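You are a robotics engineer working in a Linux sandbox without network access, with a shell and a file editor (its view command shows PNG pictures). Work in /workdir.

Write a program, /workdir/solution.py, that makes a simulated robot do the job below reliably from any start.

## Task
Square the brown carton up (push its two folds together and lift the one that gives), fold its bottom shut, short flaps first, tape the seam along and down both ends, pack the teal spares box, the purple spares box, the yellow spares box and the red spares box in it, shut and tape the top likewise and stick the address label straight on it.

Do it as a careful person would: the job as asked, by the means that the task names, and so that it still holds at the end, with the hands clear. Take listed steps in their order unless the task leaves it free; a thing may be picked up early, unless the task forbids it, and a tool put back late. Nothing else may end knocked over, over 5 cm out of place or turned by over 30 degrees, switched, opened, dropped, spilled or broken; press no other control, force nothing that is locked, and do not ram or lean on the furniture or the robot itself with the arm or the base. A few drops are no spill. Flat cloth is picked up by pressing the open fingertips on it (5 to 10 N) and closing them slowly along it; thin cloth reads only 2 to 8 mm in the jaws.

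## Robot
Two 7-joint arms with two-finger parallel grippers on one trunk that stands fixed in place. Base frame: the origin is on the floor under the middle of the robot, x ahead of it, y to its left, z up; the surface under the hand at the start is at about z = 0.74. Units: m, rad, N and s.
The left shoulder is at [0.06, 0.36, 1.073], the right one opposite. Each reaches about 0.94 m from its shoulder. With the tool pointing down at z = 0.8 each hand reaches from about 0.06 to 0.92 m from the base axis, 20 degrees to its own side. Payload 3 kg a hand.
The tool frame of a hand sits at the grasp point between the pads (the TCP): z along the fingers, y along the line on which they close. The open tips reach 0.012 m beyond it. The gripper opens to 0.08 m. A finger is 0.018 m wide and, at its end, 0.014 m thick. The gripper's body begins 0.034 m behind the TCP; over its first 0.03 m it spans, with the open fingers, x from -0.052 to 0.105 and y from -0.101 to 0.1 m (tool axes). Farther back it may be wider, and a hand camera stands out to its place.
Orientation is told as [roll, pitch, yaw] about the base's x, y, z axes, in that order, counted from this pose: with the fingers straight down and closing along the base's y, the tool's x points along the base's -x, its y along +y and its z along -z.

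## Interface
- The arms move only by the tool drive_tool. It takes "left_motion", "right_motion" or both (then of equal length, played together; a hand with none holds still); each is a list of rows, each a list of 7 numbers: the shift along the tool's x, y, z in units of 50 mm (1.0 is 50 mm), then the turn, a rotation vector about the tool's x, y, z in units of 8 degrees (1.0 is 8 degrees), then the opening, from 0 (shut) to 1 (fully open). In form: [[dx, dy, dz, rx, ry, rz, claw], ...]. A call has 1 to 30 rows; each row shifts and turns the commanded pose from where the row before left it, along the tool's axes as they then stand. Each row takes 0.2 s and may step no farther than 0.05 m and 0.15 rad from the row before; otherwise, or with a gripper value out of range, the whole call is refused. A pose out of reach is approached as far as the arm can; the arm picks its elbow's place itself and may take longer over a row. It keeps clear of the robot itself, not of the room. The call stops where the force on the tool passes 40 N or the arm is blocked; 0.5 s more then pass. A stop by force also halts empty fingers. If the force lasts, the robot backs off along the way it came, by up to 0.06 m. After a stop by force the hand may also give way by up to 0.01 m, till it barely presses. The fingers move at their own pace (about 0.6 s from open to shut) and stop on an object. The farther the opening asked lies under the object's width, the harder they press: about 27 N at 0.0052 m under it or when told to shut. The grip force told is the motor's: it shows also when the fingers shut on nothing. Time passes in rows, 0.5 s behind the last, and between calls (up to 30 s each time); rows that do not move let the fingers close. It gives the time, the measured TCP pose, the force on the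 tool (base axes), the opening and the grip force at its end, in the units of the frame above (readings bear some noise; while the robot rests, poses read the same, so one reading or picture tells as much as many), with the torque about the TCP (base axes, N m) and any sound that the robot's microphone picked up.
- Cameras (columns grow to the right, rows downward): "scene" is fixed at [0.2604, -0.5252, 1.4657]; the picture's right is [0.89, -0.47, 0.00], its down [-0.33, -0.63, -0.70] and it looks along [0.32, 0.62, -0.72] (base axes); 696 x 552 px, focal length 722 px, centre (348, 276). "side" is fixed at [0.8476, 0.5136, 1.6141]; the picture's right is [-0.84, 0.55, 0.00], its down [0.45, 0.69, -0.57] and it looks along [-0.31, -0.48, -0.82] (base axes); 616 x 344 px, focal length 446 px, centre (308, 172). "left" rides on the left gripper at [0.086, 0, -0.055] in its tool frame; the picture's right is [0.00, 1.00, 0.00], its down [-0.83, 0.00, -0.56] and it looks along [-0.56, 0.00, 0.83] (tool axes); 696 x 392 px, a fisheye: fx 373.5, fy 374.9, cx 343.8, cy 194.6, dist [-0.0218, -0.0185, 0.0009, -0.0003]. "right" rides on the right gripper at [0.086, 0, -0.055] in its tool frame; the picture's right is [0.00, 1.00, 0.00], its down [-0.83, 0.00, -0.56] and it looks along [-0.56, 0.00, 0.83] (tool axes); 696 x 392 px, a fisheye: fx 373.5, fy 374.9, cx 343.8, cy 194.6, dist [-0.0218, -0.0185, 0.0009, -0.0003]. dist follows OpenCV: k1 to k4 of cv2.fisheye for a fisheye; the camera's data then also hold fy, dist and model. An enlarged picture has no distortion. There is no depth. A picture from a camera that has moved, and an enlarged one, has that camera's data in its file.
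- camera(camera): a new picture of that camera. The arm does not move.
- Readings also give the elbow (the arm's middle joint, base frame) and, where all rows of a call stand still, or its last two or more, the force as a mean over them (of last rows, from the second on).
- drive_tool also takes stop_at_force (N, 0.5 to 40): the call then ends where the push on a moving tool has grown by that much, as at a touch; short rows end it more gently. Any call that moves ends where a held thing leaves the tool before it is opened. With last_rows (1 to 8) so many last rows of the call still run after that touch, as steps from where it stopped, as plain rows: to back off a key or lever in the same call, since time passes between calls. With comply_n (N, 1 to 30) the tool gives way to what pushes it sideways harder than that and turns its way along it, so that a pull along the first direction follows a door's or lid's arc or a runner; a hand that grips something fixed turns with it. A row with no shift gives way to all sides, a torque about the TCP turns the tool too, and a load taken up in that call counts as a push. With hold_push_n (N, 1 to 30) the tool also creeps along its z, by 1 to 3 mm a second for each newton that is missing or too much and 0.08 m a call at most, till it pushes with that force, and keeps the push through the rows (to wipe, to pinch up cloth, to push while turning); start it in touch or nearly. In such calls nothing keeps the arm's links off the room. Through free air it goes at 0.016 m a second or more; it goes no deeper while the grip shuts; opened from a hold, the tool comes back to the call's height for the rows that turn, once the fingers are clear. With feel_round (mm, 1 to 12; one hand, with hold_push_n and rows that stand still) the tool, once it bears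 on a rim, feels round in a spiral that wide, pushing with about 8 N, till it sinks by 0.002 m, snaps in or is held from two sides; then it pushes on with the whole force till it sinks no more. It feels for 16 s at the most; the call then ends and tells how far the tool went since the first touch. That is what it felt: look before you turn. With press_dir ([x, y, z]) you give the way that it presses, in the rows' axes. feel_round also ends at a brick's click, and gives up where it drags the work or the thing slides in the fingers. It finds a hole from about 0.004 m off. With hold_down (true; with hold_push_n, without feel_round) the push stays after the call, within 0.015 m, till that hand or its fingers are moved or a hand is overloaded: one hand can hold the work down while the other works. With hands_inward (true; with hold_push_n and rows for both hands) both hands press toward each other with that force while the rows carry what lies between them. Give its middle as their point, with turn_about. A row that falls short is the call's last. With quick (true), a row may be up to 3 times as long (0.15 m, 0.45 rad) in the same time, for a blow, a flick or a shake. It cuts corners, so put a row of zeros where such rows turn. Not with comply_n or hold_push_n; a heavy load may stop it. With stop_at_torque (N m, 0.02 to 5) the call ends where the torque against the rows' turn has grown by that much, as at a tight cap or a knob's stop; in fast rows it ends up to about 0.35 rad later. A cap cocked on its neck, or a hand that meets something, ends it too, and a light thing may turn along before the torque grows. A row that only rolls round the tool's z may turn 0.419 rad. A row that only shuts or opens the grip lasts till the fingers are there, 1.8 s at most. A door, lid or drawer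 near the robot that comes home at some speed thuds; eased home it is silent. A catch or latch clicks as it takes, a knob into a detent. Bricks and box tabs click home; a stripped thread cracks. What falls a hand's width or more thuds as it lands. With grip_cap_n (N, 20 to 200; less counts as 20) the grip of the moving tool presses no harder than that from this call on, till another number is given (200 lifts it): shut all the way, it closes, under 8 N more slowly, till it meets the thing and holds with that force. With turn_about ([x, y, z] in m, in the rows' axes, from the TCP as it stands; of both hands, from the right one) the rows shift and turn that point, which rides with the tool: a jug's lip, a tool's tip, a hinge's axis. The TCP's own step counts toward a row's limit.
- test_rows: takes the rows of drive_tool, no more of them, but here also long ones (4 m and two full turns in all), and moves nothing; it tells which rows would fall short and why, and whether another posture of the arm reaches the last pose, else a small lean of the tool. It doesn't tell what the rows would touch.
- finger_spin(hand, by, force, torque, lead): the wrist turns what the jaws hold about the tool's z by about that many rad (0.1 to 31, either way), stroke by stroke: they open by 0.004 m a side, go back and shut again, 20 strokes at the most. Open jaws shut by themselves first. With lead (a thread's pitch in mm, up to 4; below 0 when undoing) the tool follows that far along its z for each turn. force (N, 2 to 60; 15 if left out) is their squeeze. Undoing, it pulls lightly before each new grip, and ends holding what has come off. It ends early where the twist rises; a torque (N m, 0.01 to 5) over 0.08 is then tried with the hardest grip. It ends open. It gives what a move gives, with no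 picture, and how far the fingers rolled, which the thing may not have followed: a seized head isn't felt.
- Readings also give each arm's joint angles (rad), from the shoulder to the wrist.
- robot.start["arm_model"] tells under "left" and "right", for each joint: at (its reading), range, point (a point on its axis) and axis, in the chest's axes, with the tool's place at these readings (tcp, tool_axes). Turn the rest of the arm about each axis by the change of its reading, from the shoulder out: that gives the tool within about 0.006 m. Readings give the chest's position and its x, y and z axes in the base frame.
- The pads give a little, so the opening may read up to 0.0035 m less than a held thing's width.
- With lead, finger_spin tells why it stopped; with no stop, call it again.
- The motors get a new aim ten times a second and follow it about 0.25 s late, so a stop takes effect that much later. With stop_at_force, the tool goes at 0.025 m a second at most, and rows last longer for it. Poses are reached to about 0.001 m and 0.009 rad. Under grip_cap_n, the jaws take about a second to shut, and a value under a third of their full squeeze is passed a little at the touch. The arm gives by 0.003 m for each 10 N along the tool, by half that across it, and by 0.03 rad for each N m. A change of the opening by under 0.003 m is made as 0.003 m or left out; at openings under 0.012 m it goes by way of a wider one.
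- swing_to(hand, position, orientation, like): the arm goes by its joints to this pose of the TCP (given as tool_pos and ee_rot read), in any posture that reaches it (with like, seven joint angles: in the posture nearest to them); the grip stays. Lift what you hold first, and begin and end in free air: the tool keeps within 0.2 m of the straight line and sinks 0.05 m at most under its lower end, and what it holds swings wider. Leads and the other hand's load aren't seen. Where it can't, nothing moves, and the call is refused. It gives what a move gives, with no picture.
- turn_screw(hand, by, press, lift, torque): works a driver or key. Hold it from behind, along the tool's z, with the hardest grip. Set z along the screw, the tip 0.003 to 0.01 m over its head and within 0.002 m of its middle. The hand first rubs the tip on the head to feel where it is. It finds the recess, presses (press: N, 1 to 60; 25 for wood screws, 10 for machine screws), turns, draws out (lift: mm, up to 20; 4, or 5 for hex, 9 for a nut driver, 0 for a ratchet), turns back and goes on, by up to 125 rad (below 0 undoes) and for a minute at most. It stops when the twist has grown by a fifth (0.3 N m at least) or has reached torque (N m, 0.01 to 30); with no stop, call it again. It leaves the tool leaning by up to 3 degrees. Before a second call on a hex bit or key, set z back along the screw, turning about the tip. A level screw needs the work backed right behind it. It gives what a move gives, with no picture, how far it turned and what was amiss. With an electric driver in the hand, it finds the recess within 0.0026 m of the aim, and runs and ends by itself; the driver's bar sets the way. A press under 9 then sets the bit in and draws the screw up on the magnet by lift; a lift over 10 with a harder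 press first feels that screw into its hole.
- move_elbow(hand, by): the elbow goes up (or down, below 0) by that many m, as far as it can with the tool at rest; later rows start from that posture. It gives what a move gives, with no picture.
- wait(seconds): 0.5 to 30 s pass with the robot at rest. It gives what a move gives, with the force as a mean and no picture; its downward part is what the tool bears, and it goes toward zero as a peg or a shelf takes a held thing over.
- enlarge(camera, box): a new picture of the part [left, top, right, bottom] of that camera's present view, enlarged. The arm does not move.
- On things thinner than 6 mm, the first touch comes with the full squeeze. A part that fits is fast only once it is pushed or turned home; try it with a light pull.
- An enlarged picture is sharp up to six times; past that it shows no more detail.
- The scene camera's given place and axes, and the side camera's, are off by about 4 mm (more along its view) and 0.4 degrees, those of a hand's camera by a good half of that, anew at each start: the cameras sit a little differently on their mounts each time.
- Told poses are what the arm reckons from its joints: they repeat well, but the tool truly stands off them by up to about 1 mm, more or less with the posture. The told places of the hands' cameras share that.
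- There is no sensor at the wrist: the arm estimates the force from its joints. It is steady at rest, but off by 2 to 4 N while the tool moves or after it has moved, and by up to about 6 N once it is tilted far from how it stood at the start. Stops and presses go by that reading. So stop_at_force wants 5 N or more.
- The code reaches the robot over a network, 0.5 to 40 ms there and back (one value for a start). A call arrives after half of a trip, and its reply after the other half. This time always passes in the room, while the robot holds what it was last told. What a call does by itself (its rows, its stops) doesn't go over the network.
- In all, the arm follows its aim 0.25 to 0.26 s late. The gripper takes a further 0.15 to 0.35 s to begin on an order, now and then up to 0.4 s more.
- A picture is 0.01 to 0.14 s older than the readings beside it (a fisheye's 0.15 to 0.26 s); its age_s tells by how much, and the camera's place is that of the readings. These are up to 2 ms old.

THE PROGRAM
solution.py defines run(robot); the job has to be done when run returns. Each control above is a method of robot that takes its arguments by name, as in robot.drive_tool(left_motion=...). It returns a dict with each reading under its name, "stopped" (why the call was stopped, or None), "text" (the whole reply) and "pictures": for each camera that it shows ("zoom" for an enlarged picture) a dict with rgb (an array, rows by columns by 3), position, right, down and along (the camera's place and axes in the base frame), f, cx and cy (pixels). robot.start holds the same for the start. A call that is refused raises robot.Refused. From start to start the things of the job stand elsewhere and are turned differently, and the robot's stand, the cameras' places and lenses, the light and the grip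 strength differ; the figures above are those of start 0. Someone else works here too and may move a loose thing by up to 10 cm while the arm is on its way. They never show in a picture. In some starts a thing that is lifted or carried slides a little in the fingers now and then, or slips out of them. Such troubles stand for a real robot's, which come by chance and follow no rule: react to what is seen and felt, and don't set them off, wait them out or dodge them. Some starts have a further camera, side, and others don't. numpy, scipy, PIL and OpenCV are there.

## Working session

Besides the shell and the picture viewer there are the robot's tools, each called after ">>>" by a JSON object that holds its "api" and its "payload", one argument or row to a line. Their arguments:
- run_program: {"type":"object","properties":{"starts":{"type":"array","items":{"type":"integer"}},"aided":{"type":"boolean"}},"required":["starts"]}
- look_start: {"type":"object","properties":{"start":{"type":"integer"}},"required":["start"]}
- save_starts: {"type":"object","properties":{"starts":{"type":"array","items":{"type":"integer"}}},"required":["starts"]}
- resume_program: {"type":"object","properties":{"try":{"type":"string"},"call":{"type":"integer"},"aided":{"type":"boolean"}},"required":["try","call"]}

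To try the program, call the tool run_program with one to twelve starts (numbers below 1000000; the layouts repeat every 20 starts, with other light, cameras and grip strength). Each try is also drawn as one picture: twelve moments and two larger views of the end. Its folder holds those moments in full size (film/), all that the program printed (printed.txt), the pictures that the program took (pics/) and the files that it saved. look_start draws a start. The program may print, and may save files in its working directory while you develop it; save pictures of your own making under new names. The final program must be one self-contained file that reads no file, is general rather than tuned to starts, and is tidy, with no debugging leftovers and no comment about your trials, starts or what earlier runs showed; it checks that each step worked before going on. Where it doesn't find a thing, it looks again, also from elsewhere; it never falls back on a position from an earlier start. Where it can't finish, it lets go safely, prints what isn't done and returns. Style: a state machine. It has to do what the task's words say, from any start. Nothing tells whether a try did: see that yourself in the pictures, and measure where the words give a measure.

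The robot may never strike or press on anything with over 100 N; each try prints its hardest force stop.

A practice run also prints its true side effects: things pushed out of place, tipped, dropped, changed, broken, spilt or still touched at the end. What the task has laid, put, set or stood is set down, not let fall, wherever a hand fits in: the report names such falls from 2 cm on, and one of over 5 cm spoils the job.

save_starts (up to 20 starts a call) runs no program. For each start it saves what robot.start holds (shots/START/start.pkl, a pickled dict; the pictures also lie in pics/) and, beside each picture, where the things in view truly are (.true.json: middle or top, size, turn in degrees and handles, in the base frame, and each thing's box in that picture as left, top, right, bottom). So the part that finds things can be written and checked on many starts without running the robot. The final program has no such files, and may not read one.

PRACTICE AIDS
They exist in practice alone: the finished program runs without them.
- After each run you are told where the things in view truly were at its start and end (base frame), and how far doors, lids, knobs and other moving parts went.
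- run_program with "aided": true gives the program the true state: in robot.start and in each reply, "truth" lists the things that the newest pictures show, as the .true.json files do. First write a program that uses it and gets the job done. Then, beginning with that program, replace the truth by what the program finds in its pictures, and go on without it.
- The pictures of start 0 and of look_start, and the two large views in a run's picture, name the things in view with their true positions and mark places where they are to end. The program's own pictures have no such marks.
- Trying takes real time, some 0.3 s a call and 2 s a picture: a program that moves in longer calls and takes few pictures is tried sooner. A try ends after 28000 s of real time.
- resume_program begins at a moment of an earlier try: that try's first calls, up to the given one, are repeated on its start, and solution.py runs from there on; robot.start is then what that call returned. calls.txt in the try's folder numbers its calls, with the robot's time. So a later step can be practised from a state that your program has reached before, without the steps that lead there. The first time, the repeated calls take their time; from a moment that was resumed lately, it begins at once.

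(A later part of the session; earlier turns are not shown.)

View /workdir/v/m.png

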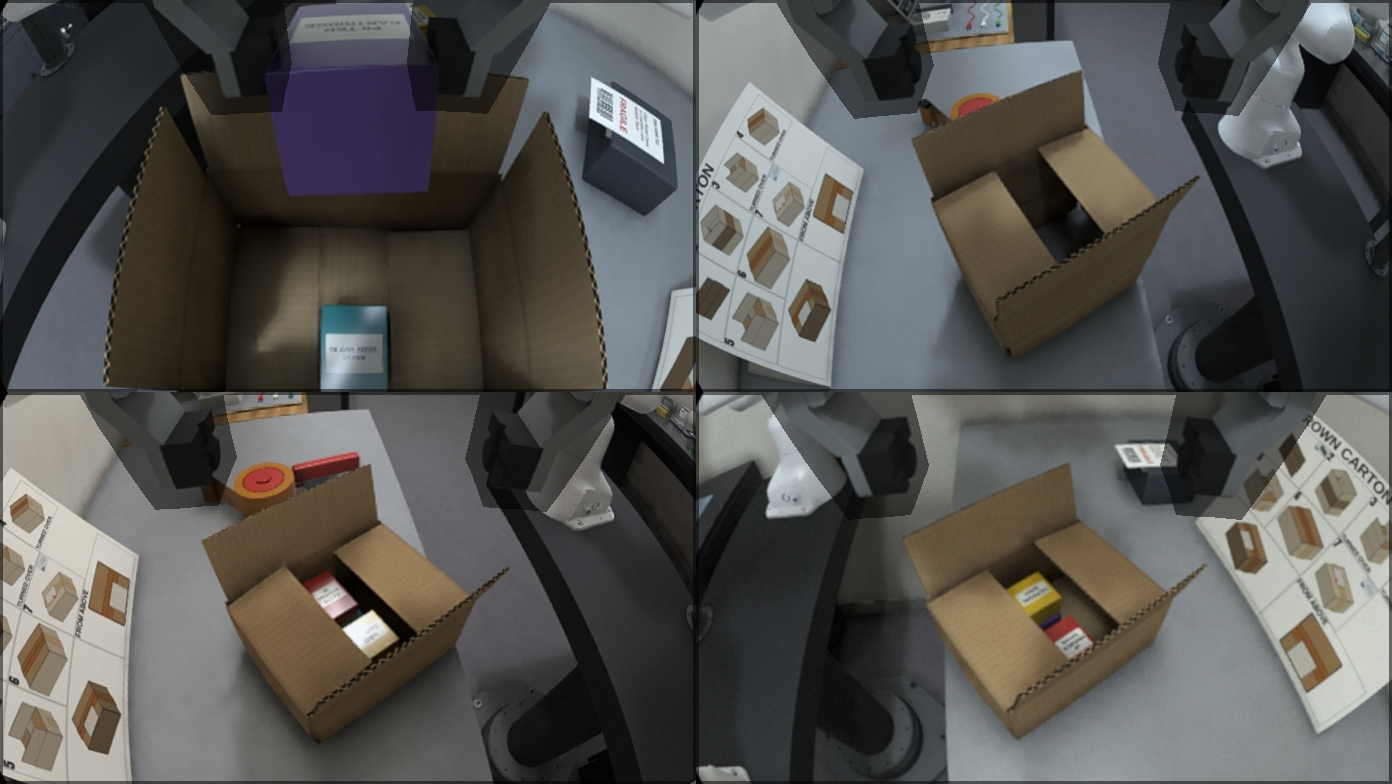

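```bash
cd /workdir && wc -l src/*.py && cat src/p1_base.py src/p2_vision.py
```

```text
    3 src/build.py
  239 src/p1_base.py
  278 src/p2_vision.py
  189 src/p3_things.py
  298 src/p4_poses.py
  616 src/p5_job.py
 1623 total
"""Square up, tape, pack and label a folding carton with two arms.

The job is a state machine (class Job). Things are found with the hand cameras,
by fitting the outlines of simple solids to the pictures, and each state checks
its result by sight, force or sound before it names the next one.
"""
from collections import Counter, namedtuple
from itertools import product

import cv2
import numpy as np
from scipy.spatial.transform import Rotation

# ------------------------------------------------------------------ geometry

HANDS = ('left', 'right')
SIDE = {'left': 1, 'right': -1}
TABLE = 0.74
UP = np.array([0.0, 0.0, 1.0])
DOWN = np.diag([-1.0, 1.0, -1.0])       # tool axes with the fingers straight down
TIP = 0.012                             # from the TCP to the fingertips
OPENING = 0.08
TRAVEL_HEIGHT = 1.07                    # of the TCP: above all that stands on the table

Goal = namedtuple('Goal', 'p R grip', defaults=(None, None, None))


def vec(*values):
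    return np.array(values, float)


def sin(degrees):
    return np.sin(np.radians(degrees))


def cos(degrees):
    return np.cos(np.radians(degrees))


def rx(a):
    return np.array([[1, 0, 0], [0, cos(a), -sin(a)], [0, sin(a), cos(a)]])


def ry(a):
    return np.array([[cos(a), 0, sin(a)], [0, 1, 0], [-sin(a), 0, cos(a)]])


def rz(a):
    return np.array([[cos(a), -sin(a), 0], [sin(a), cos(a), 0], [0, 0, 1]])


def wrap(angle, period=360):
    return (angle + period / 2) % period - period / 2


def easy_yaw(hand, p):
    """The tool's yaw at p that has the wrist in the middle of its range."""
    s = SIDE[hand]
    return 1.2 * np.degrees(np.arctan2(p[1] - s * 0.36, p[0] - 0.06)) - s * 45


def twist(hand, goal):
    """How far a tool is turned about the vertical, counted within the range of its wrist."""
    *_, z, w = Rotation.from_matrix(goal[1] @ DOWN).as_quat()
    middle = easy_yaw(hand, goal[0])
    return middle + wrap(np.degrees(2 * np.arctan2(z, w)) - middle)


def degrees(rotation):
    return np.degrees(rotation.magnitude())


def apart(a, b):
    """A distance between two poses, in which a degree counts as 2 mm."""
    return np.linalg.norm(a[0] - b[0]) + 0.002 * degrees(Rotation.from_matrix(a[1].T @ b[1]))


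def at_height(p, z):
    return vec(p[0], p[1], z)


class Frame:
    """An upright frame: frame(x, y, z) is that point in base coordinates."""

    def __init__(self, x, y, yaw, z=TABLE):
        self.origin = vec(x, y, z)
        self.yaw = yaw
        self.R = rz(yaw)

    def __call__(self, x=0.0, y=0.0, z=0.0):
        return self.origin + self.R @ vec(x, y, z)

    def moved(self, x=0.0, y=0.0, z=0.0):
        x, y, z = self(x, y, z)
        return Frame(x, y, self.yaw, z)

    def to_base(self, points):
        return points @ self.R.T + self.origin

    def to_local(self, points):
        return (points - self.origin) @ self.R


class Trouble(Exception):
    """A step did not go as planned."""


# ---------------------------------------------------------------------- arms

class Arms:
    """Turns goals in the base frame into the rows of drive_tool."""

    USUAL_JOINTS = vec(0.2, -0.2, -0.1, 2.2, 0.0, 1.1, 0.1)

    def __init__(self, robot):
        self.robot = robot
        self.reading = robot.start
        self.aim = {hand: self.pose(hand) for hand in HANDS}
        self.grip = {hand: min(1.0, self.width(hand) / OPENING) for hand in HANDS}
        self.heard = ''
        self.way_back = {}              # after a stop: goals a little way back on the path

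    def pose(self, hand):
        turn = Rotation.from_euler('xyz', self.reading[hand + '_ee_rot']).as_matrix()
        return np.array(self.reading[hand + '_tool_pos']), turn @ DOWN

    def force(self, hand):
        return np.array(self.reading[hand + '_force'])

    def torque(self, hand):
        return np.array(self.reading[hand + '_wrist_torque'])

    def width(self, hand):
        return self.reading[hand + '_grip_width']

    def joints(self, hand):
        return np.array(self.reading[hand + '_joint angles'])

    def note(self, reply):
        self.reading = reply
        self.heard += ''.join(line for line in reply['text'].split('\n')
                              if line.startswith('heard'))

    def trail(self, goals, step, turn):
        """For each hand, its goals row by row; the hands pass their k-th goals together."""
        trails = {hand: [Goal(*self.aim[hand], self.grip[hand])] for hand in goals}
        for k in range(max(map(len, goals.values()))):
            legs, count = {}, 1
            for hand, path in goals.items():
                start = trails[hand][-1]
                p, R, grip = (old if new is None else new
                              for old, new in zip(start, path[min(k, len(path) - 1)]))
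                shift, spin = p - start.p, Rotation.from_matrix(start.R.T @ R)
                legs[hand] = start, shift, spin, float(grip)
                count = max(count, np.linalg.norm(shift) / step, degrees(spin) / turn)
            for hand, (start, shift, spin, grip) in legs.items():
                trails[hand] += [Goal(start.p + u * shift, start.R @ (spin ** u).as_matrix(), grip)
                                 for u in np.linspace(0, 1, int(np.ceil(count - 1e-6)) + 1)[1:]]
        return trails

    @staticmethod
    def row(start, end):
        spin = Rotation.from_matrix(start.R.T @ end.R).as_rotvec(degrees=True)
        return [*(start.R.T @ (end.p - start.p) / 0.05).tolist(), *(spin / 8).tolist(), end.grip]

    def move(self, left=None, right=None, step=0.04, turn=7.0, hold=0, touch=None):
        """Go through the goals. With touch (N), stop there and return True."""
        goals = {hand: path if isinstance(path, list) else [path]
                 for hand, path in zip(HANDS, (left, right)) if path is not None}
        trails = {hand: trail + trail[-1:] * hold
                  for hand, trail in self.trail(goals, step, turn).items()}
        options = {} if touch is None else {'stop_at_force': touch}
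        self.way_back = {}
        for first in range(0, max(map(len, trails.values())) - 1, 30):
            parts = {hand: trail[first:first + 31] for hand, trail in trails.items()}
            self.note(self.robot.drive_tool(**options, **{
                hand + '_motion': list(map(self.row, part, part[1:]))
                for hand, part in parts.items()}))
            for hand, part in parts.items():
                self.aim[hand], self.grip[hand] = part[-1][:2], part[-1].grip
            stopped = self.reading['stopped']
            if stopped or 'out of reach' in self.reading['text']:
                self.settle(*goals)
                if touch and stopped and 'limit' not in stopped and 'blocked' not in stopped:
                    return True
                for hand, trail in trails.items():
                    gaps = [apart(goal, self.aim[hand]) for goal in trail[:first + 31]]
                    behind = [goal for goal, gap in zip(trail[:np.argmin(gaps) + 1], gaps)
                              if gap > 0.03] or trail[:1]
                    self.way_back[hand] = Goal(*behind[-1][:2])
                raise Trouble(stopped or 'a pose was out of reach')
        return False

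    def go(self, hand, path, **options):
        return self.move(**{hand: path}, **options)

    def both(self, pairs, **options):
        """Move along a list of (left goal, right goal)."""
        return self.move([a for a, _ in pairs], [b for _, b in pairs], **options)

    def shifted(self, hand, shift):
        return Goal(self.aim[hand][0] + shift)

    def settle(self, *hands):
        """Count the next moves from where the hands really are."""
        for hand in hands:
            self.aim[hand] = self.pose(hand)

    def wait(self, seconds):
        self.note(self.robot.wait(seconds=seconds))

    def travel(self, left=None, right=None, **options):
        """Go up, across and down to the goals, turning the wrist the way that it can."""
        paths = {}
        for hand, goal in zip(HANDS, (left, right)):
            if goal is not None:
                p, R = self.aim[hand]
                start, end = (at_height(q, max(q[2], TRAVEL_HEIGHT)) for q in (p, goal.p))
                midway = rz((twist(hand, (p, R)) + twist(hand, goal)) / 2) @ DOWN
                paths[hand] = [Goal(start), Goal((start + end) / 2, midway),
                               goal._replace(p=end), goal]
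        self.move(**paths, **options)

    def rest(self, *hands):
        """Take empty hands up and to their own sides, with the arms in the usual posture."""
        for hand in hands:
            s, p = SIDE[hand], self.aim[hand][0]
            place = vec(0.54, s * 0.3, TRAVEL_HEIGHT + 0.02)
            usual = self.USUAL_JOINTS * vec(s, 1, s, 1, s, 1, 1)
            if p[2] < TRAVEL_HEIGHT - 0.005:
                self.go(hand, Goal(at_height(p, TRAVEL_HEIGHT)))
            if apart(self.aim[hand], (place, DOWN)) > 0.01:
                self.note(self.robot.swing_to(hand=hand, position=place.tolist(),
                                              orientation=[0.0] * 3, like=usual.tolist()))
                self.settle(hand)
                if self.reading['stopped']:
                    raise Trouble(self.reading['stopped'])


# -------------------------------------------------------------------- vision

CAMERA = vec(0.086, 0.0, -0.055)        # a hand's camera in its tool frame
CAMERA_TILT = 34.3

COLOURS = {                             # hue, its tolerance, least and most saturation
    'brown': (-58, 13, 0.20, 0.70),
    'orange': (-60, 12, 0.47, 9.0),
    'yellow': (-79, 9, 0.30, 9.0),
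    'red': (-5, 20, 0.20, 9.0),
    'teal': (178, 25, 0.12, 9.0),
    'purple': (64, 22, 0.18, 9.0),
}

CELL = 0.004                            # the grid on which things are searched
GRID = np.stack(np.meshgrid(np.arange(0.05, 1.15, CELL), np.arange(-0.85, 0.85, CELL),
                            indexing='ij'), -1)
BORDER = 56                             # cells round the grid that hold no thing's middle
PLACES = GRID[BORDER:-BORDER, BORDER:-BORDER]


def viewpoint(target, distance, yaw, tilt):
    """The goal from which the camera faces yaw and sees target, tilt off vertical."""
    R = rz(yaw) @ ry(CAMERA_TILT - 5 - tilt) @ DOWN
    sight = rz(yaw) @ vec(sin(tilt), 0, -cos(tilt))
    return Goal(target - distance * sight - R @ CAMERA, R, 1.0)


def sample(image, uv):
    maps = uv.reshape(len(uv), -1, 2).astype(np.float32)
    found = cv2.remap(image, maps, None, cv2.INTER_LINEAR, borderValue=0)
    return found.reshape(uv.shape[:-1] + image.shape[2:])


def level(outline, z):
    return np.c_[outline, np.full(len(outline), z)]


def prism(outline, low, high):
    """The faces of an upright prism, each with four corners."""
    below, above = level(outline, low), level(outline, high)
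    sides = np.stack([below, np.roll(below, 1, 0), np.roll(above, 1, 0), above], 1)
    top = [above[[k, k + 1, -k - 2, -k - 1]] for k in range(len(above) // 2 - 1)]
    return np.concatenate([sides, top])


def rectangle(x0, x1, y0, y1):
    return np.array([[x0, y0], [x1, y0], [x1, y1], [x0, y1]])


def circle(centre, radius, count=24):
    angles = np.linspace(0, 360, count, endpoint=False)
    return centre[:2] + radius * np.c_[cos(angles), sin(angles)]


class Eye:
    """A hand's camera: how it sits on its mount, and how it renders grey."""

    spread = vec(0.0025, 0.0025, 0.003, 0.25, 0.25, 0.25)

    def __init__(self):
        self.values = np.zeros(6)
        self.prior = np.zeros(6)
        self.grey = None


class View:
    """One picture of a hand's camera."""

    def __init__(self, picture, eye, pose, width):
        self.picture, self.eye = picture, eye
        self.rgb = picture['rgb'].astype(np.float32)
        self.axes = np.array([picture[k] for k in ('right', 'down', 'along')]).T
        self.open = np.zeros(self.rgb.shape[:2], np.float32)
        self.open[3:-3, 3:-3] = 1
        for s in (1, -1):
            finger = prism(rectangle(-0.012, 0.011, s * (width / 2 - 0.003),
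                                     s * (width / 2 + 0.028)), -0.034, TIP + 0.002)
            finger[..., 1] -= s * 0.01 * (abs(finger[..., 1]) > width / 2) * (finger[..., 2] > 0)
            self.open *= 1 - self.cover(finger @ pose[1].T + pose[0])
        shades = np.log(cv2.GaussianBlur(self.rgb, (0, 0), 0.8) + 6)
        if eye.grey is None:
            eye.grey = self.table_shade(shades)
        red, green, blue = np.moveaxis(shades - eye.grey, -1, 0)
        self.hue = np.degrees(np.arctan2(blue - green, red - green))
        self.saturation = np.hypot(blue - green, red - green)
        self.light = np.minimum(np.minimum(red, green), blue)
        self.masks = {}

    def table_shade(self, shades):
        uv = self.project(level(GRID[90:180:2, 90:340:2].reshape(-1, 2), TABLE))
        found = sample(shades, uv[sample(self.open, uv) > 0.99])
        tint = np.ptp(found, axis=1)
        return np.median(found[tint < np.percentile(tint, 25) + 0.08], axis=0)

    def project(self, points):
        pic, mount = self.picture, self.eye.values
        q = (points - pic['position']) @ self.axes - mount[:3]
        q = q - np.cross(np.radians(mount[3:]), q)
        radius = np.maximum(np.hypot(q[..., 0], q[..., 1]), 1e-9)
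        angle = np.minimum(np.arctan2(radius, q[..., 2]), 1.4)
        angle = angle * np.polyval([*pic['dist'][::-1], 1], angle ** 2)
        scale = (angle / radius)[..., None] * (pic['f'], pic['fy'])
        return q[..., :2] * scale + (pic['cx'], pic['cy'])

    def cover(self, faces):
        """Where in the picture these faces lie."""
        steps = np.linspace(0, 1, 6, endpoint=False)[:, None]
        rims = faces[:, :, None] + steps * (np.roll(faces, -1, 1) - faces)[:, :, None]
        covered = np.zeros(self.rgb.shape[:2], np.uint8)
        for rim in self.project(rims.reshape(len(faces), -1, 3)):
            cv2.fillPoly(covered, [np.round(rim * 16).astype(np.int32)], 1, shift=4)
        return covered.astype(np.float32)

    def mask(self, colour):
        """How much each pixel has this colour: 1 or more where it has."""
        if colour not in self.masks:
            if colour == 'white':
                mask = self.light / 0.3
            elif colour == 'dim':
                mask = 1 - self.light / 0.3
            elif colour == 'dark':
                mask = np.clip(-self.light / 0.35, 0, 1) * (self.saturation < 0.2)
            else:
                hue, tolerance, least, most = COLOURS[colour]
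                mask = ((abs(wrap(self.hue - hue)) < tolerance)
                        & (self.saturation > least) & (self.saturation < most))
            self.masks[colour] = mask.astype(np.float32)
        return self.masks[colour]


def around(point, radius):
    """The places within radius of a point."""
    return np.linalg.norm(PLACES - point[:2], axis=-1) < radius


def share(views, colour, points):
    """For each point, the share of the views showing it that show this colour there."""
    hits, seen = 0.0, 0.0
    for view in views:
        uv = view.project(points)
        shown = sample(view.open, uv)
        hits = hits + shown * np.clip(sample(view.mask(colour), uv), 0, 1)
        seen = seen + shown
    return np.where(seen > 0.5, hits / np.maximum(seen, 0.5), np.nan)


class Thing:
    """A solid on the table. Its values are x, y, yaw and those that shape it."""

    yaws = np.arange(-90, 90, 5)
    shape = ()                          # (usual value, spread) of the further values

    def __init__(self, x=0.0, y=0.0, yaw=0.0):
        self.values = vec(x, y, yaw, *[usual for usual, _ in self.shape])
        self.prior = self.values.copy()
        self.spread = vec(0.02, 0.02, 10, *[spread for _, spread in self.shape])
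        self.support = 0.0              # the share of its outline that was found
        self.base = TABLE               # the height of what it stands on

    @property
    def frame(self):
        return Frame(*self.values[:3], self.base)

    def parts(self):
        """[(colour, faces)] in its own frame."""
        raise NotImplementedError

    def marks(self):
        """[(colour, points)]: where it shows which colour, to search by."""
        raise NotImplementedError

    def search(self, views, allowed):
        """Move to the allowed place where the marks agree best with the views."""
        maps, marks = {}, []
        for colour, points in self.marks():
            for point in points:
                key = colour, round(point[2] / 0.005) * 0.005
                if key not in maps:
                    plane = np.dstack([GRID, np.full(GRID.shape[:2], self.base + key[1])])
                    maps[key] = np.nan_to_num(share(views, colour, plane), nan=0.4)
                marks.append((maps[key], point))
        rows, columns = PLACES.shape[:2]
        self.values[3:] = self.prior[3:]
        best = -1.0
        for yaw in self.yaws:
            total = np.zeros((rows, columns), np.float32)
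            for found, point in marks:
                i, j = np.round(rz(yaw) @ point / CELL).astype(int)[:2] + BORDER
                total += found[i:i + rows, j:j + columns]
            total = cv2.blur(total, (3, 3)) * allowed / len(marks)
            cell = np.unravel_index(total.argmax(), total.shape)
            if total[cell] > best:
                best = total[cell]
                self.values[:3] = self.prior[:3] = *PLACES[cell], yaw


class Outline:
    """Points of one part's outline, matched to the edges that a view shows."""

    def __init__(self, thing, part, view, reach):
        self.thing, self.part, self.view = thing, part, view
        colour, faces = thing.parts()[part]
        faces = thing.frame.to_base(faces)
        corners = faces.shape[1]
        ends = view.project(faces)
        counts = (np.linalg.norm(np.roll(ends, -1, 1) - ends, axis=-1) // 6 + 1).astype(int)
        self.first = np.repeat(np.arange(counts.size), counts.ravel())
        self.second = self.first // corners * corners + (self.first + 1) % corners
        self.along = np.concatenate([(np.arange(n) + 0.5) / n for n in counts.ravel()])[:, None]
        uv = self.pixels()
        run = self.pixels(0.01) - uv
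        normal = run[:, ::-1] * (1, -1) / (np.linalg.norm(run, axis=1, keepdims=True) + 1e-9)
        covered = view.cover(faces)
        ahead, behind = (sample(covered, uv + 2.5 * s * normal) for s in (1, -1))
        self.normal = normal * np.sign(behind - ahead)[:, None]
        lines = uv[:, None] + np.arange(-reach - 3, reach + 4)[:, None] * self.normal[:, None]
        shown = (abs(behind - ahead) > 0.9) & (sample(view.open, lines).min(axis=1) > 0.99)
        self.shown = int(shown.sum())
        profile = sample(view.mask(colour), lines)
        n = 2 * reach + 1
        fall = sum(profile[:, k:k + n] - profile[:, k + 4:k + 4 + n] for k in range(3)) / 3
        offsets = np.arange(-reach, reach + 1)
        nearness = np.minimum(fall, 1) + 0.1 * fall - 0.25 * abs(offsets) / (reach + 3)
        self.edge = uv + offsets[nearness.argmax(axis=1), None] * self.normal
        for _ in range(2):
            self.edge = self.edge + self.halfway(self.edge)[:, None] * self.normal
        keep = shown & (fall.max(axis=1) > 0.5)
        for name in ('first', 'second', 'along', 'normal', 'edge'):
            setattr(self, name, getattr(self, name)[keep])

    def halfway(self, uv):
        """How far out from uv the colour is halfway between inside and outside."""
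        line = uv[:, None] + np.linspace(-2.5, 2.5, 11)[:, None] * self.normal[:, None]
        shades = sample(self.view.rgb, line)
        shades = shades - shades[:, -1:]
        inside = shades[:, :1]
        amount = (shades * inside).sum(-1) / ((inside ** 2).sum(-1) + 1e-3)
        return 5.5 * np.clip(amount, 0, 1).mean(axis=1) - 2.75

    def pixels(self, further=0.0):
        corners = self.thing.frame.to_base(self.thing.parts()[self.part][1]).reshape(-1, 3)
        a, b = corners[self.first], corners[self.second]
        return self.view.project(a + (self.along + further) * (b - a))

    def errors(self):
        return ((self.pixels() - self.edge) * self.normal).sum(axis=1)


def fit(things, views, eyes=(), reaches=(12, 6, 3, 3)):
    """Fit the things' outlines to the views, and with eyes, the cameras' mounts too."""
    unknowns = [(owner, k) for owner in (*things, *eyes) for k in range(len(owner.values))]
    for reach in reaches:
        outlines = [Outline(thing, part, view, reach) for thing in things
                    for part in range(len(thing.parts())) for view in views]
        matched = [outline for outline in outlines if len(outline.edge)]
        for _ in range(2 if matched else 0):
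            errors = [outline.errors() for outline in matched]
            slopes = []
            for owner, k in unknowns:
                owner.values[k] += 0.01 * owner.spread[k]
                slopes.append(np.concatenate([
                    o.errors() - e if owner in (o.thing, o.view.eye) else 0 * e
                    for o, e in zip(matched, errors)]) / 0.01)
                owner.values[k] -= 0.01 * owner.spread[k]
            slopes, errors = np.array(slopes), np.concatenate(errors)
            weights = 0.3 / (1 + (errors / (0.35 * reach)) ** 2)
            pull = vec(*[(o.prior[k] - o.values[k]) / o.spread[k] for o, k in unknowns])
            steps = np.linalg.solve((slopes * weights) @ slopes.T + np.eye(len(unknowns)),
                                    pull - slopes @ (weights * errors))
            for (owner, k), step in zip(unknowns, steps):
                owner.values[k] += step * owner.spread[k]
    for thing in things:
        own = [outline for outline in outlines if outline.thing is thing]
        hits = sum((abs(o.errors()) < 2).sum() for o in own if len(o.edge))
        thing.support = hits / max(sum(o.shown for o in own), 20)
```

```bash
cd /workdir && cat src/p3_things.py
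```

```text
# -------------------------------------------------------------------- things

HALF_LENGTH, HALF_WIDTH = 0.112, 0.082  # to the middle of the carton's boards
HALF_HEIGHT = 0.051                     # to the hinges of the long flaps
SHORT_DROP = 0.004                      # the short flaps are hinged this much lower
FLAP = 0.08
SKIN = 0.00175                          # half the thickness of the board
BOX_SIZES = {'teal': (0.075, 0.05, 0.04), 'purple': (0.07, 0.046, 0.042),
             'red': (0.065, 0.04, 0.025), 'yellow': (0.048, 0.048, 0.032)}
LABEL_LENGTH, LABEL_WIDTH = 0.114, 0.076
FEEDER_HEIGHT = 0.075
HANDLE = vec(-0.045, -0.017, 0.029)     # these four in the frame of the lying gun
ROLL = vec(0.037, 0.008, 0.029)
ROLLER = vec(0.141, -0.050, 0.029)
BLADE = vec(0.130, -0.0245, 0.029)
ROLLER_RADIUS = 0.0125


def rim(x, y, z, count=3):
    """Points along the sides of a level rectangle with half sizes x and y."""
    corners = rectangle(-x, x, -y, y)
    steps = np.arange(count)[:, None, None] / count
    return level((corners + steps * (np.roll(corners, 1, 0) - corners)).reshape(-1, 2), z)


class FlatCarton(Thing):
    """The carton as it comes; its folds lie at y = +-0.19."""

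    yaws = np.arange(-60, 61, 3)
    blocks = [(-0.132, 0.132, -0.192, 0.192, 0.013)]

    def parts(self):
        panels = [(0.0505, -0.192, 0.192, 0.008), (0.1313, -0.187, 0.027, 0.0135),
                  (0.13, 0.033, 0.187, 0.007), (0.1313, -0.027, 0.187, 0.005)]
        return [('brown', np.array([level(rectangle(-x, x, y0, y1), z)
                                    for x, y0, y1, z in panels]))]

    def marks(self):
        return [('brown', rim(0.122, 0.182, 0.01, 8))]


class Carton(Thing):
    """The squared carton, standing or lying with its working end towards the robot.

    Its further values are its skew and how far the four flaps of that end
    (two short, two long) are folded in. The other end is shut or stands open.
    """

    yaws = np.arange(-90, 90, 3)

    def __init__(self, frame, lying, shut, short=0.0, long=0.0, loose=10.0):
        self.lying, self.shut = lying, shut
        self.shape = [(0.0, 4.0)] + [(angle, loose) for angle in (short, short, long, long)]
        super().__init__(*frame.origin[:2], frame.yaw)
        self.below = HALF_HEIGHT + (SKIN if shut else FLAP)
        self.middle = HALF_LENGTH + SKIN if lying else self.below
        above = HALF_HEIGHT + SKIN + FLAP * cos(min(short, long))
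        x, y = HALF_LENGTH + SKIN, HALF_WIDTH + SKIN - FLAP * sin(min(long, 0))
        self.blocks = [(-above, self.below, -y, y, 2 * x) if lying
                       else (-x, x, -y, y, self.below + above)]

    @property
    def skew(self):
        return self.values[3]

    @property
    def flaps(self):
        return self.values[4:]

    @property
    def top(self):
        """The frame in the middle of the upper end, at the long flaps' hinges."""
        return self.frame.moved(z=self.middle + HALF_HEIGHT)

    def placed(self, points):
        if self.lying:
            points = points @ ry(-90).T
            points[..., 1] += (points[..., 2] + self.middle) * np.tan(np.radians(self.skew))
        else:
            points = points + points[..., 1:2] * vec(np.tan(np.radians(self.skew)), 0, 0)
        return points + self.middle * UP

    def parts(self):
        faces = []
        for k, out in enumerate((vec(1, 0, 0), vec(-1, 0, 0), vec(0, 1, 0), vec(0, -1, 0))):
            away, half = (HALF_LENGTH, HALF_WIDTH) if k < 2 else (HALF_WIDTH, HALF_LENGTH)
            hinge, along = HALF_HEIGHT - SHORT_DROP * (k < 2), np.cross(UP, out)
            outer, wide, narrow = out * (away + SKIN), along * (half + SKIN), along * (half - 0.004)
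            strips = [(outer - hinge * UP, 2 * hinge * UP, wide),
                      (outer + hinge * UP,
                       FLAP * (UP * cos(self.flaps[k]) - out * sin(self.flaps[k])), narrow)]
            if not self.shut:
                strips.append((outer - hinge * UP, -FLAP * UP, narrow))
            faces += [[a - w, a + w, a + run + w, a + run - w] for a, run, w in strips]
        if self.shut:
            faces.append(level(rectangle(-HALF_LENGTH, HALF_LENGTH, -HALF_WIDTH, HALF_WIDTH),
                               -HALF_HEIGHT))
        return [('brown', self.placed(np.array(faces)))]

    def marks(self):
        x, y = HALF_LENGTH - 0.004, HALF_WIDTH - 0.004
        heights = [0.006 - self.below, 0.0, HALF_HEIGHT - 0.006]
        if abs(self.flaps).max() < 20:
            heights.append(HALF_HEIGHT + FLAP - 0.015)
        return [('brown', self.placed(np.concatenate([rim(x, y, z, 2) for z in heights])))]


class Box(Thing):
    """A spares box; its size is along x, y and z."""

    yaws = np.arange(-90, 90, 10)

    def __init__(self, colour, size):
        super().__init__()
        self.colour, self.size = colour, vec(*size)
        x, y, z = size
        self.blocks = [(-x / 2, x / 2, -y / 2, y / 2, z)]

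    def at(self, x, y, yaw):
        moved = Box(self.colour, self.size)
        moved.values[:] = moved.prior[:] = x, y, yaw
        return moved

    def parts(self):
        *sides, height = self.blocks[0]
        return [(self.colour, prism(rectangle(*sides), 0, height))]

    def marks(self):
        x, y, z = self.size
        return [(self.colour, rim(x / 2 - 0.005, y / 2 - 0.003, z - 0.004))]


class Label(Thing):
    """The label on its feeder; x points from its free end into the feeder."""

    yaws = np.arange(-180, 180, 6)
    blocks = [(-0.04, 0.086, -0.06, 0.06, FEEDER_HEIGHT),
              (-0.057, 0.0, -0.038, 0.038, FEEDER_HEIGHT)]

    def parts(self):
        x, y = LABEL_LENGTH / 2, LABEL_WIDTH / 2
        return [('white', level(rectangle(-x, x, -y, y), FEEDER_HEIGHT)[None])]

    def marks(self):
        around = [(x, y) for x in (-0.01, 0.02, 0.05, 0.075) for y in (-0.048, 0.048)]
        around += [(0.072, y) for y in (-0.025, 0, 0.025)]
        return [('white', rim(0.051, 0.033, FEEDER_HEIGHT)),
                ('dark', level(np.array(around), FEEDER_HEIGHT))]


class Gun(Thing):
    """The tape gun on its side; x points from its handle to its roller."""

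    yaws = np.arange(-180, 180, 5)
    blocks = [(-0.153, -0.02, -0.028, -0.006, 0.046), (-0.017, 0.091, -0.022, 0.038, 0.058),
              (0.007, 0.067, -0.046, 0.062, 0.058), (0.09, 0.154, -0.063, 0.0, 0.058)]

    def parts(self):
        y = HANDLE[1]
        return [('orange', prism(circle(ROLL, 0.0542), 0.005, 0.0535)),
                ('red', level(circle(ROLL, 0.0382), 0.0535)[None]),
                ('red', prism(rectangle(-0.1522, -0.0225, y - 0.009, y + 0.009), 0.0135, 0.0457))]

    def marks(self):
        handle = np.c_[np.linspace(-0.145, -0.035, 8), np.full(8, HANDLE[1])]
        return [('orange', level(circle(ROLL, 0.046, 10), 0.055)),
                ('red', level(circle(ROLL, 0.028, 6), 0.055)), ('red', level(handle, 0.04))]


class Leaflet(Thing):
    """The leaflet that leans back behind the work; its foot lies along y."""

    yaws = np.arange(-30, 31, 3)
    blocks = [(0.51 * (z - 0.033), 0.25, -0.21, 0.21, z) for z in np.linspace(0.033, 0.265, 8)]

    @staticmethod
    def on_sheet(points):
        return np.c_[points[:, 0] * sin(27), points[:, 1], points[:, 0] * cos(27)]

    def parts(self):
        return [('white', self.on_sheet(rectangle(0, 0.297, -0.21, 0.21))[None])]

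    def marks(self):
        along = np.linspace(-0.2, 0.2, 11)
        sides = np.array([(0.035, -1), (0.035, 1), (0.07, -1), (0.07, 1)])
        return [('white', self.on_sheet(np.r_[np.c_[0 * along + 0.008, along], sides * (1, 0.203)])),
                ('dim', self.on_sheet(np.r_[np.c_[0 * along - 0.012, along], sides * (1, 0.222)]))]
```

```bash
cd /workdir && cat src/p4_poses.py
```

```text
# ------------------------------------------------------------ room for a hand

def lattice(x, y, z):
    return np.stack(np.meshgrid(x, y, z), -1).reshape(-1, 3)


HAND_BODY = np.concatenate([
    lattice((-0.022, 0, 0.022), np.linspace(-0.101, 0.101, 11), (-0.034, -0.07, -0.105)),
    lattice((-0.052, -0.035, 0.035), (-0.03, 0, 0.03), (-0.036, -0.07, -0.105)),
    lattice((0.06, 0.085, 0.11), (-0.015, 0.015), (-0.043, -0.081)),
    *[level(circle(vec(0, 0), 0.048, 10), z) for z in (-0.13, -0.16, -0.19, -0.22, -0.25)]])


def hand_points(goals):
    """Points on a hand's surface at each of these goals."""
    clouds = []
    for p, R, grip in goals:
        fingers = [(x, s * (grip * OPENING / 2 + y), z) for x in (-0.009, 0.009) for s in (1, -1)
                   for y, z in ((0, TIP), (0.014, TIP), (0.018, -0.008), (0.026, -0.025))]
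        clouds.append(np.concatenate([HAND_BODY, fingers]) @ R.T + p)
    return np.concatenate(clouds)


def body_points(thing):
    """Points that fill a thing's lower part."""
    return thing.frame.to_base(np.concatenate([
        lattice(np.linspace(x0, x1, int((x1 - x0) / 0.02) + 2),
                np.linspace(y0, y1, int((y1 - y0) / 0.02) + 2), [0.005, min(height, 0.08)])
        for x0, x1, y0, y1, height in thing.blocks]))


def clearance(points, things):
    """The least distance from the points to the things; below 0 inside one."""
    least = 1.0
    for thing in things:
        local = thing.frame.to_local(points)
        for x0, x1, y0, y1, height in thing.blocks:
            outside = np.maximum(vec(x0, y0, -1) - local, local - vec(x1, y1, height))
            distance = np.linalg.norm(np.maximum(outside, 0), axis=1)
            least = min(least, (distance + np.minimum(outside.max(axis=1), 0)).min())
    return least


def swept(pairs):
    return hand_points([goal for pair in pairs for goal in pair])


# --------------------------------------------------------- poses of the hands

FINGER_EDGE = vec(0.009, 0.0, TIP)      # the fingertips' edge on the camera's side


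def pair(goal_of, *args):
    """The goals of both hands; goal_of takes +1 for the left one, -1 for the right."""
    return goal_of(1, *args), goal_of(-1, *args)


def leaning(s, lean, twist):
    """Tool axes leaning out to side s; twist 90 has the camera inside, -90 outside."""
    return rx(-s * lean) @ rz(s * twist) @ DOWN


def on_fold(s, flat, angle, roll, corner, sink):
    """Fingertips on a fold, with the walls opened to angle and the long one raised by roll."""
    own, other = (roll, angle - roll) if s > 0 else (angle - roll, roll)
    length, under = (0.22, 0.002) if s > 0 else (0.16, 0.007 + sink)
    squeeze = np.interp(angle, [2, 8, 20, 40, 70], [0.013, 0.011, 0.004, 0.002, 0.001])
    R = flat.R @ leaning(s, np.clip(other - 28, 0, 52), 90)
    y = corner + s * (length * cos(own) + 2 * SKIN * sin(max(own, other)) - squeeze)
    z = 2 * SKIN * max(cos(own), cos(other)) + length * sin(own)
    return Goal(flat(0, y, z) - R @ (FINGER_EDGE - under * UP), R, 0.6)


OVERBEND = 131                          # the creases give only when bent well past square
LYING_CORNER = 0.09


def squaring_approach(flat):
    def beside(s, gap, height):
        goal = on_fold(s, flat, 2, 0, -0.03, 0)
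        return goal._replace(p=goal.p + flat.R @ vec(0, s * (0.013 + gap), height))
    return [pair(beside, *place) for place in ((0.008, 0.12), (0.008, 0.03), (0.004, 0.0))]


def squaring_arc(flat, angles):
    return [pair(on_fold, flat, angle, np.interp(angle, [16, 60, 180], [0, 30, 90]),
                 np.interp(angle, [40, 70, 130], [-0.03, -0.005, LYING_CORNER]),
                 np.interp(angle, [60, OVERBEND], [0, 0.003])) for angle in angles]


def squaring_lay_down(flat):
    pairs = []
    for u in np.linspace(0, 1, 26)[1:]:
        angle = np.interp(u, [0, 0.4, 1], [OVERBEND, 108, 93])
        short = np.interp(u, [0, 0.4, 1], [OVERBEND / 2, 45, 12])
        pairs.append(pair(on_fold, flat, angle, angle - short, LYING_CORNER, 0.003))
    return pairs


def squaring_release(flat):
    left, right = squaring_lay_down(flat)[-1]
    return [(left._replace(p=flat(0, y, z) - left.R @ FINGER_EDGE),
             right._replace(p=right.p + flat.R @ vec(0, -away, up)))
            for y, z, away, up in ((0.082, 0.2225, 0.04, 0.0), (0.1, 0.226, 0.04, 0.01),
                                   (0.11, 0.25, 0.04, 0.08))]


def squaring_sweep(flat):
    pairs = (squaring_approach(flat) + squaring_arc(flat, np.linspace(2, OVERBEND, 14))
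             + squaring_lay_down(flat)[::4] + squaring_release(flat))
    return swept(pairs)


def over_side(s, carton):
    """Halfway between fingers down and a hold on the carton's side."""
    return Goal(carton.frame(0, s * 0.17, carton.middle + 0.2),
                carton.frame.R @ leaning(s, 30, 60), 1.0)


class Turn:
    """A quarter turn of the carton between both hands, near side up."""

    def __init__(self, grip, swing, slope=12.0, late=0.0):
        self.grip = grip                # the fingertips' x and z from the walls' middle
        self.swing, self.slope = swing, slope
        self.late = late                # the share of the turn that keeps the first yaw

    def hold(self, s, middle, yaw, turned, gap, swing=None):
        axes = rz(yaw) @ ry(turned)
        R = axes @ ry(self.swing if swing is None else swing) @ leaning(s, 90 - self.slope, 90)
        tips = middle + axes @ vec(self.grip[0], s * (HALF_WIDTH + SKIN + gap), self.grip[1])
        return Goal(tips - R @ FINGER_EDGE, R, 1.0)

    def at(self, carton, turned, gap, above=0.0, swing=None):
        middle = carton.frame(z=carton.middle + above)
        return pair(self.hold, middle, carton.frame.yaw, turned, gap, swing)

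    def carry(self, start, end, gap):
        pairs = []
        for u in np.linspace(0, 1, 19):
            middle = start.frame() + u * (end.frame() - start.frame())
            middle[2] += 0.012 + end.middle * sin(90 * u) + start.middle * cos(90 * u)
            yaw = np.interp(u, [self.late, 1], [start.frame.yaw, end.frame.yaw])
            pairs.append(pair(self.hold, middle, yaw, 90 * u, gap))
        return pairs

    def sweep(self, start, end):
        """Points of all the room that the hands and the carton need."""
        pairs = [self.at(start, 0, 0.025), *self.carry(start, end, 0)[::3], self.at(end, 90, 0.025)]
        return np.concatenate([swept(pairs), body_points(start), body_points(end)])


STAND_UP = Turn((-0.005, 0.025), -50)
LAY_DOWN = Turn((-0.045, 0.0), -35)
SET_UPRIGHT = Turn((-0.035, 0.045), -90, slope=15, late=0.6)


def on_flap(hinge, out, angle, radius, R, face, gap, grip):
    """Fingertips on a flap folded in by angle; face +1 is its outer face, -1 its inner."""
    along = UP * cos(angle) - out * sin(angle)
    normal = face * (out * cos(angle) + UP * sin(angle))
    stand = 0.009 * abs(normal @ R[:, 0]) + (0.014 + grip * OPENING / 2) * abs(normal @ R[:, 1])
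    return Goal(hinge + radius * along + (SKIN + stand + gap) * normal - TIP * R[:, 2], R, grip)


def on_short_flap(s, top, angle, gap=0.0, above=0.0):
    R = top.R @ (ry(4) @ rz(-123) if s > 0 else ry(-10) @ rz(57)) @ DOWN
    radius = np.interp(angle, [0, 90, 130, 160], [0.06, 0.05, 0.04, 0.036])
    return on_flap(top(s * HALF_LENGTH, 0, above - SHORT_DROP), top.R @ vec(s, 0, 0),
                   angle, radius, R, 1, gap, 0.0)


def on_long_flap(s, top, angle, gap=0.0, above=0.0):
    R = top.R @ leaning(s, np.interp(angle, [0, 90], [35, 28]), -90)
    radius = np.interp(angle, [-20, 0, 90], [0.065, 0.058, 0.05])
    return on_flap(top(0, s * HALF_WIDTH, above), top.R @ vec(0, s, 0),
                   angle, radius, R, 1, gap, 1.0)


def in_long_flap(s, top, angle, gap=0.0, above=0.0):
    return on_flap(top(0, s * HALF_WIDTH, above), top.R @ vec(0, s, 0),
                   angle, 0.06, top.R @ leaning(s, 15, -90), -1, gap, 1.0)


def box_grasps(box, packing):
    """Goals that hold a box; for packing, across its width and off its middle."""
    for quarter in range(4):
        yaw = box.frame.yaw + 90 * quarter
        length, width = box.size[quarter % 2], box.size[1 - quarter % 2]
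        if abs(wrap(yaw - easy_yaw('left', box.frame()))) > 155 or width > (length if packing else 0.071):
            continue
        spare = length / 2 - 0.01
        choices = ([(PACKING_TILT, min(spare, 0.054 - length / 2))] if packing
                   else product((0, -20, 20, 40), (0, 0.7 * spare, -0.7 * spare)))
        for tilt, back in choices:
            place = box.frame(z=box.size[2] - 0.002) - back * rz(yaw)[:, 0]
            yield Goal(place, rz(yaw) @ ry(tilt) @ DOWN, min(1.0, (width + 0.018) / OPENING))


PACKING_TILT = 6
FREE_TO_THE_LEFT = 0.5                  # beyond this y a wall may stand


def backed(goal, distance):
    return goal._replace(p=goal.p - distance * goal.R[:, 2])


def carried(goal, before, after):
    """The goal that holds a thing at its new place as goal held it at the old."""
    turn = after.frame.R @ before.frame.R.T
    return Goal(after.frame() + turn @ (goal.p - before.frame()), turn @ goal.R, goal.grip)


def box_presses(box):
    """Goals that press the shut fingertips on a box's top."""
    for tilt, yaw in product((0, 25, -25), (0, 45, -45, 90, -90)):
        R = rz(yaw) @ ry(tilt) @ DOWN
        yield Goal(box.frame(z=box.size[2] - 0.003 + 0.009 * sin(abs(tilt))) - TIP * R[:, 2], R, 0.0)


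def on_flat(flat):
    """The goal that presses the fingertips on the flat carton's middle."""
    return Goal(flat(0, 0, 0.004 + TIP), flat.R @ DOWN, 1.0)


def within_reach(box):
    return 0.43 < box.values[0] < 0.78 and 0.0 < box.values[1] < 0.41


def left_arm_points(goals):
    """Points on the left hand and on the underside of its wrist at each of these goals."""
    clouds = [hand_points(goals)]
    for goal in goals:
        joint, axis = backed(goal, 0.21).p, goal.R[:, 2]
        inward = np.cross(axis, np.cross(vec(0.2, 0.33, 1.3) - joint, axis))
        for distance in (0.02, 0.09, 0.16):
            middle = joint + distance * inward / np.linalg.norm(inward)
            clouds += [level(circle(middle, radius, 8), middle[2] - drop)
                       for radius, drop in ((0.09, 0.02), (0.05, 0.065))]
    return np.concatenate(clouds)


def leftmost(goal):
    """How far to the left the hand and its wrist reach on the way to a goal."""
    return left_arm_points([goal, backed(goal, 0.13)])[:, 1].max()


def best_grasp(box, packing, obstacles):
    """The grasp that keeps best clear of the obstacles and of the left wall, or None."""
    best, best_score = None, -np.inf
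    for goal in box_grasps(box, packing):
        points = left_arm_points([backed(goal, distance) for distance in (0, 0.03, 0.07)])
        lifted = body_points(box) + UP * 0.005 - 0.045 * goal.R[:, 2]
        room = min(clearance(points, obstacles), clearance(lifted, obstacles) + 0.004,
                   points[:, 2].min() - TABLE)
        outside = max(leftmost(goal) - FREE_TO_THE_LEFT, 0)
        score = (min(room, 0.015) - 0.004 * np.hypot(*goal.R[:2, 2]) - 0.2 * outside
                 - 0.1 * np.linalg.norm((goal.p - box.frame())[:2])
                 - 0.00002 * abs(twist('left', goal) + 60))
        if room > 0.004 and outside < 0.025 and score > best_score:
            best, best_score = goal, score
    return best


def on_handle(gun, above=0.0, grip=0.7):
    return Goal(gun.frame(*HANDLE) + above * UP, gun.frame.R @ DOWN, grip)


def gun_at(top, x, z, slant, y=0.0, point=ROLLER):
    """The goal that puts a point of the held gun over the seam; slant 0 has it hanging."""
    ahead, up = top.R @ vec(sin(slant), 0, -cos(slant)), top.R @ vec(cos(slant), 0, sin(slant))
    arm = point - HANDLE
    return Goal(top(x, y, z) - arm[0] * ahead - arm[1] * up,
                np.stack([-ahead, up, -np.cross(ahead, up)], 1), 0.0)


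def gun_points(goal):
    """Points of the hand and of the gun in it."""
    outline = np.concatenate([level(circle(ROLL, 0.055), z) for z in (0, 0.058)])
    return np.concatenate([hand_points([goal]), (outline - HANDLE) @ (goal.R @ DOWN).T + goal.p])


def pinching(yaw, steep):
    """Tool axes that point along yaw, steep below level, and close over and under."""
    return rz(yaw) @ ry(steep - 90) @ rz(-90) @ DOWN


def label_pinch(label):
    """The way onto the label's free end: the lower finger slips under it and lifts it."""
    R = pinching(label.frame.yaw, 60)
    end, ahead = label.frame(-LABEL_LENGTH / 2, 0, FEEDER_HEIGHT), label.frame.R[:, 0]
    under = end + 0.004 * ahead - 0.011 * UP + 0.022 * (ahead * sin(60) + UP * cos(60))
    under = under - TIP * R[:, 2]
    places = (under - 0.006 * ahead - 0.05 * R[:, 2], under - 0.006 * ahead, under,
              end + 0.042 * ahead - 0.034 * R[:, 2] + 0.003 * UP)
    return [Goal(place, R, 0.55) for place in places]
```

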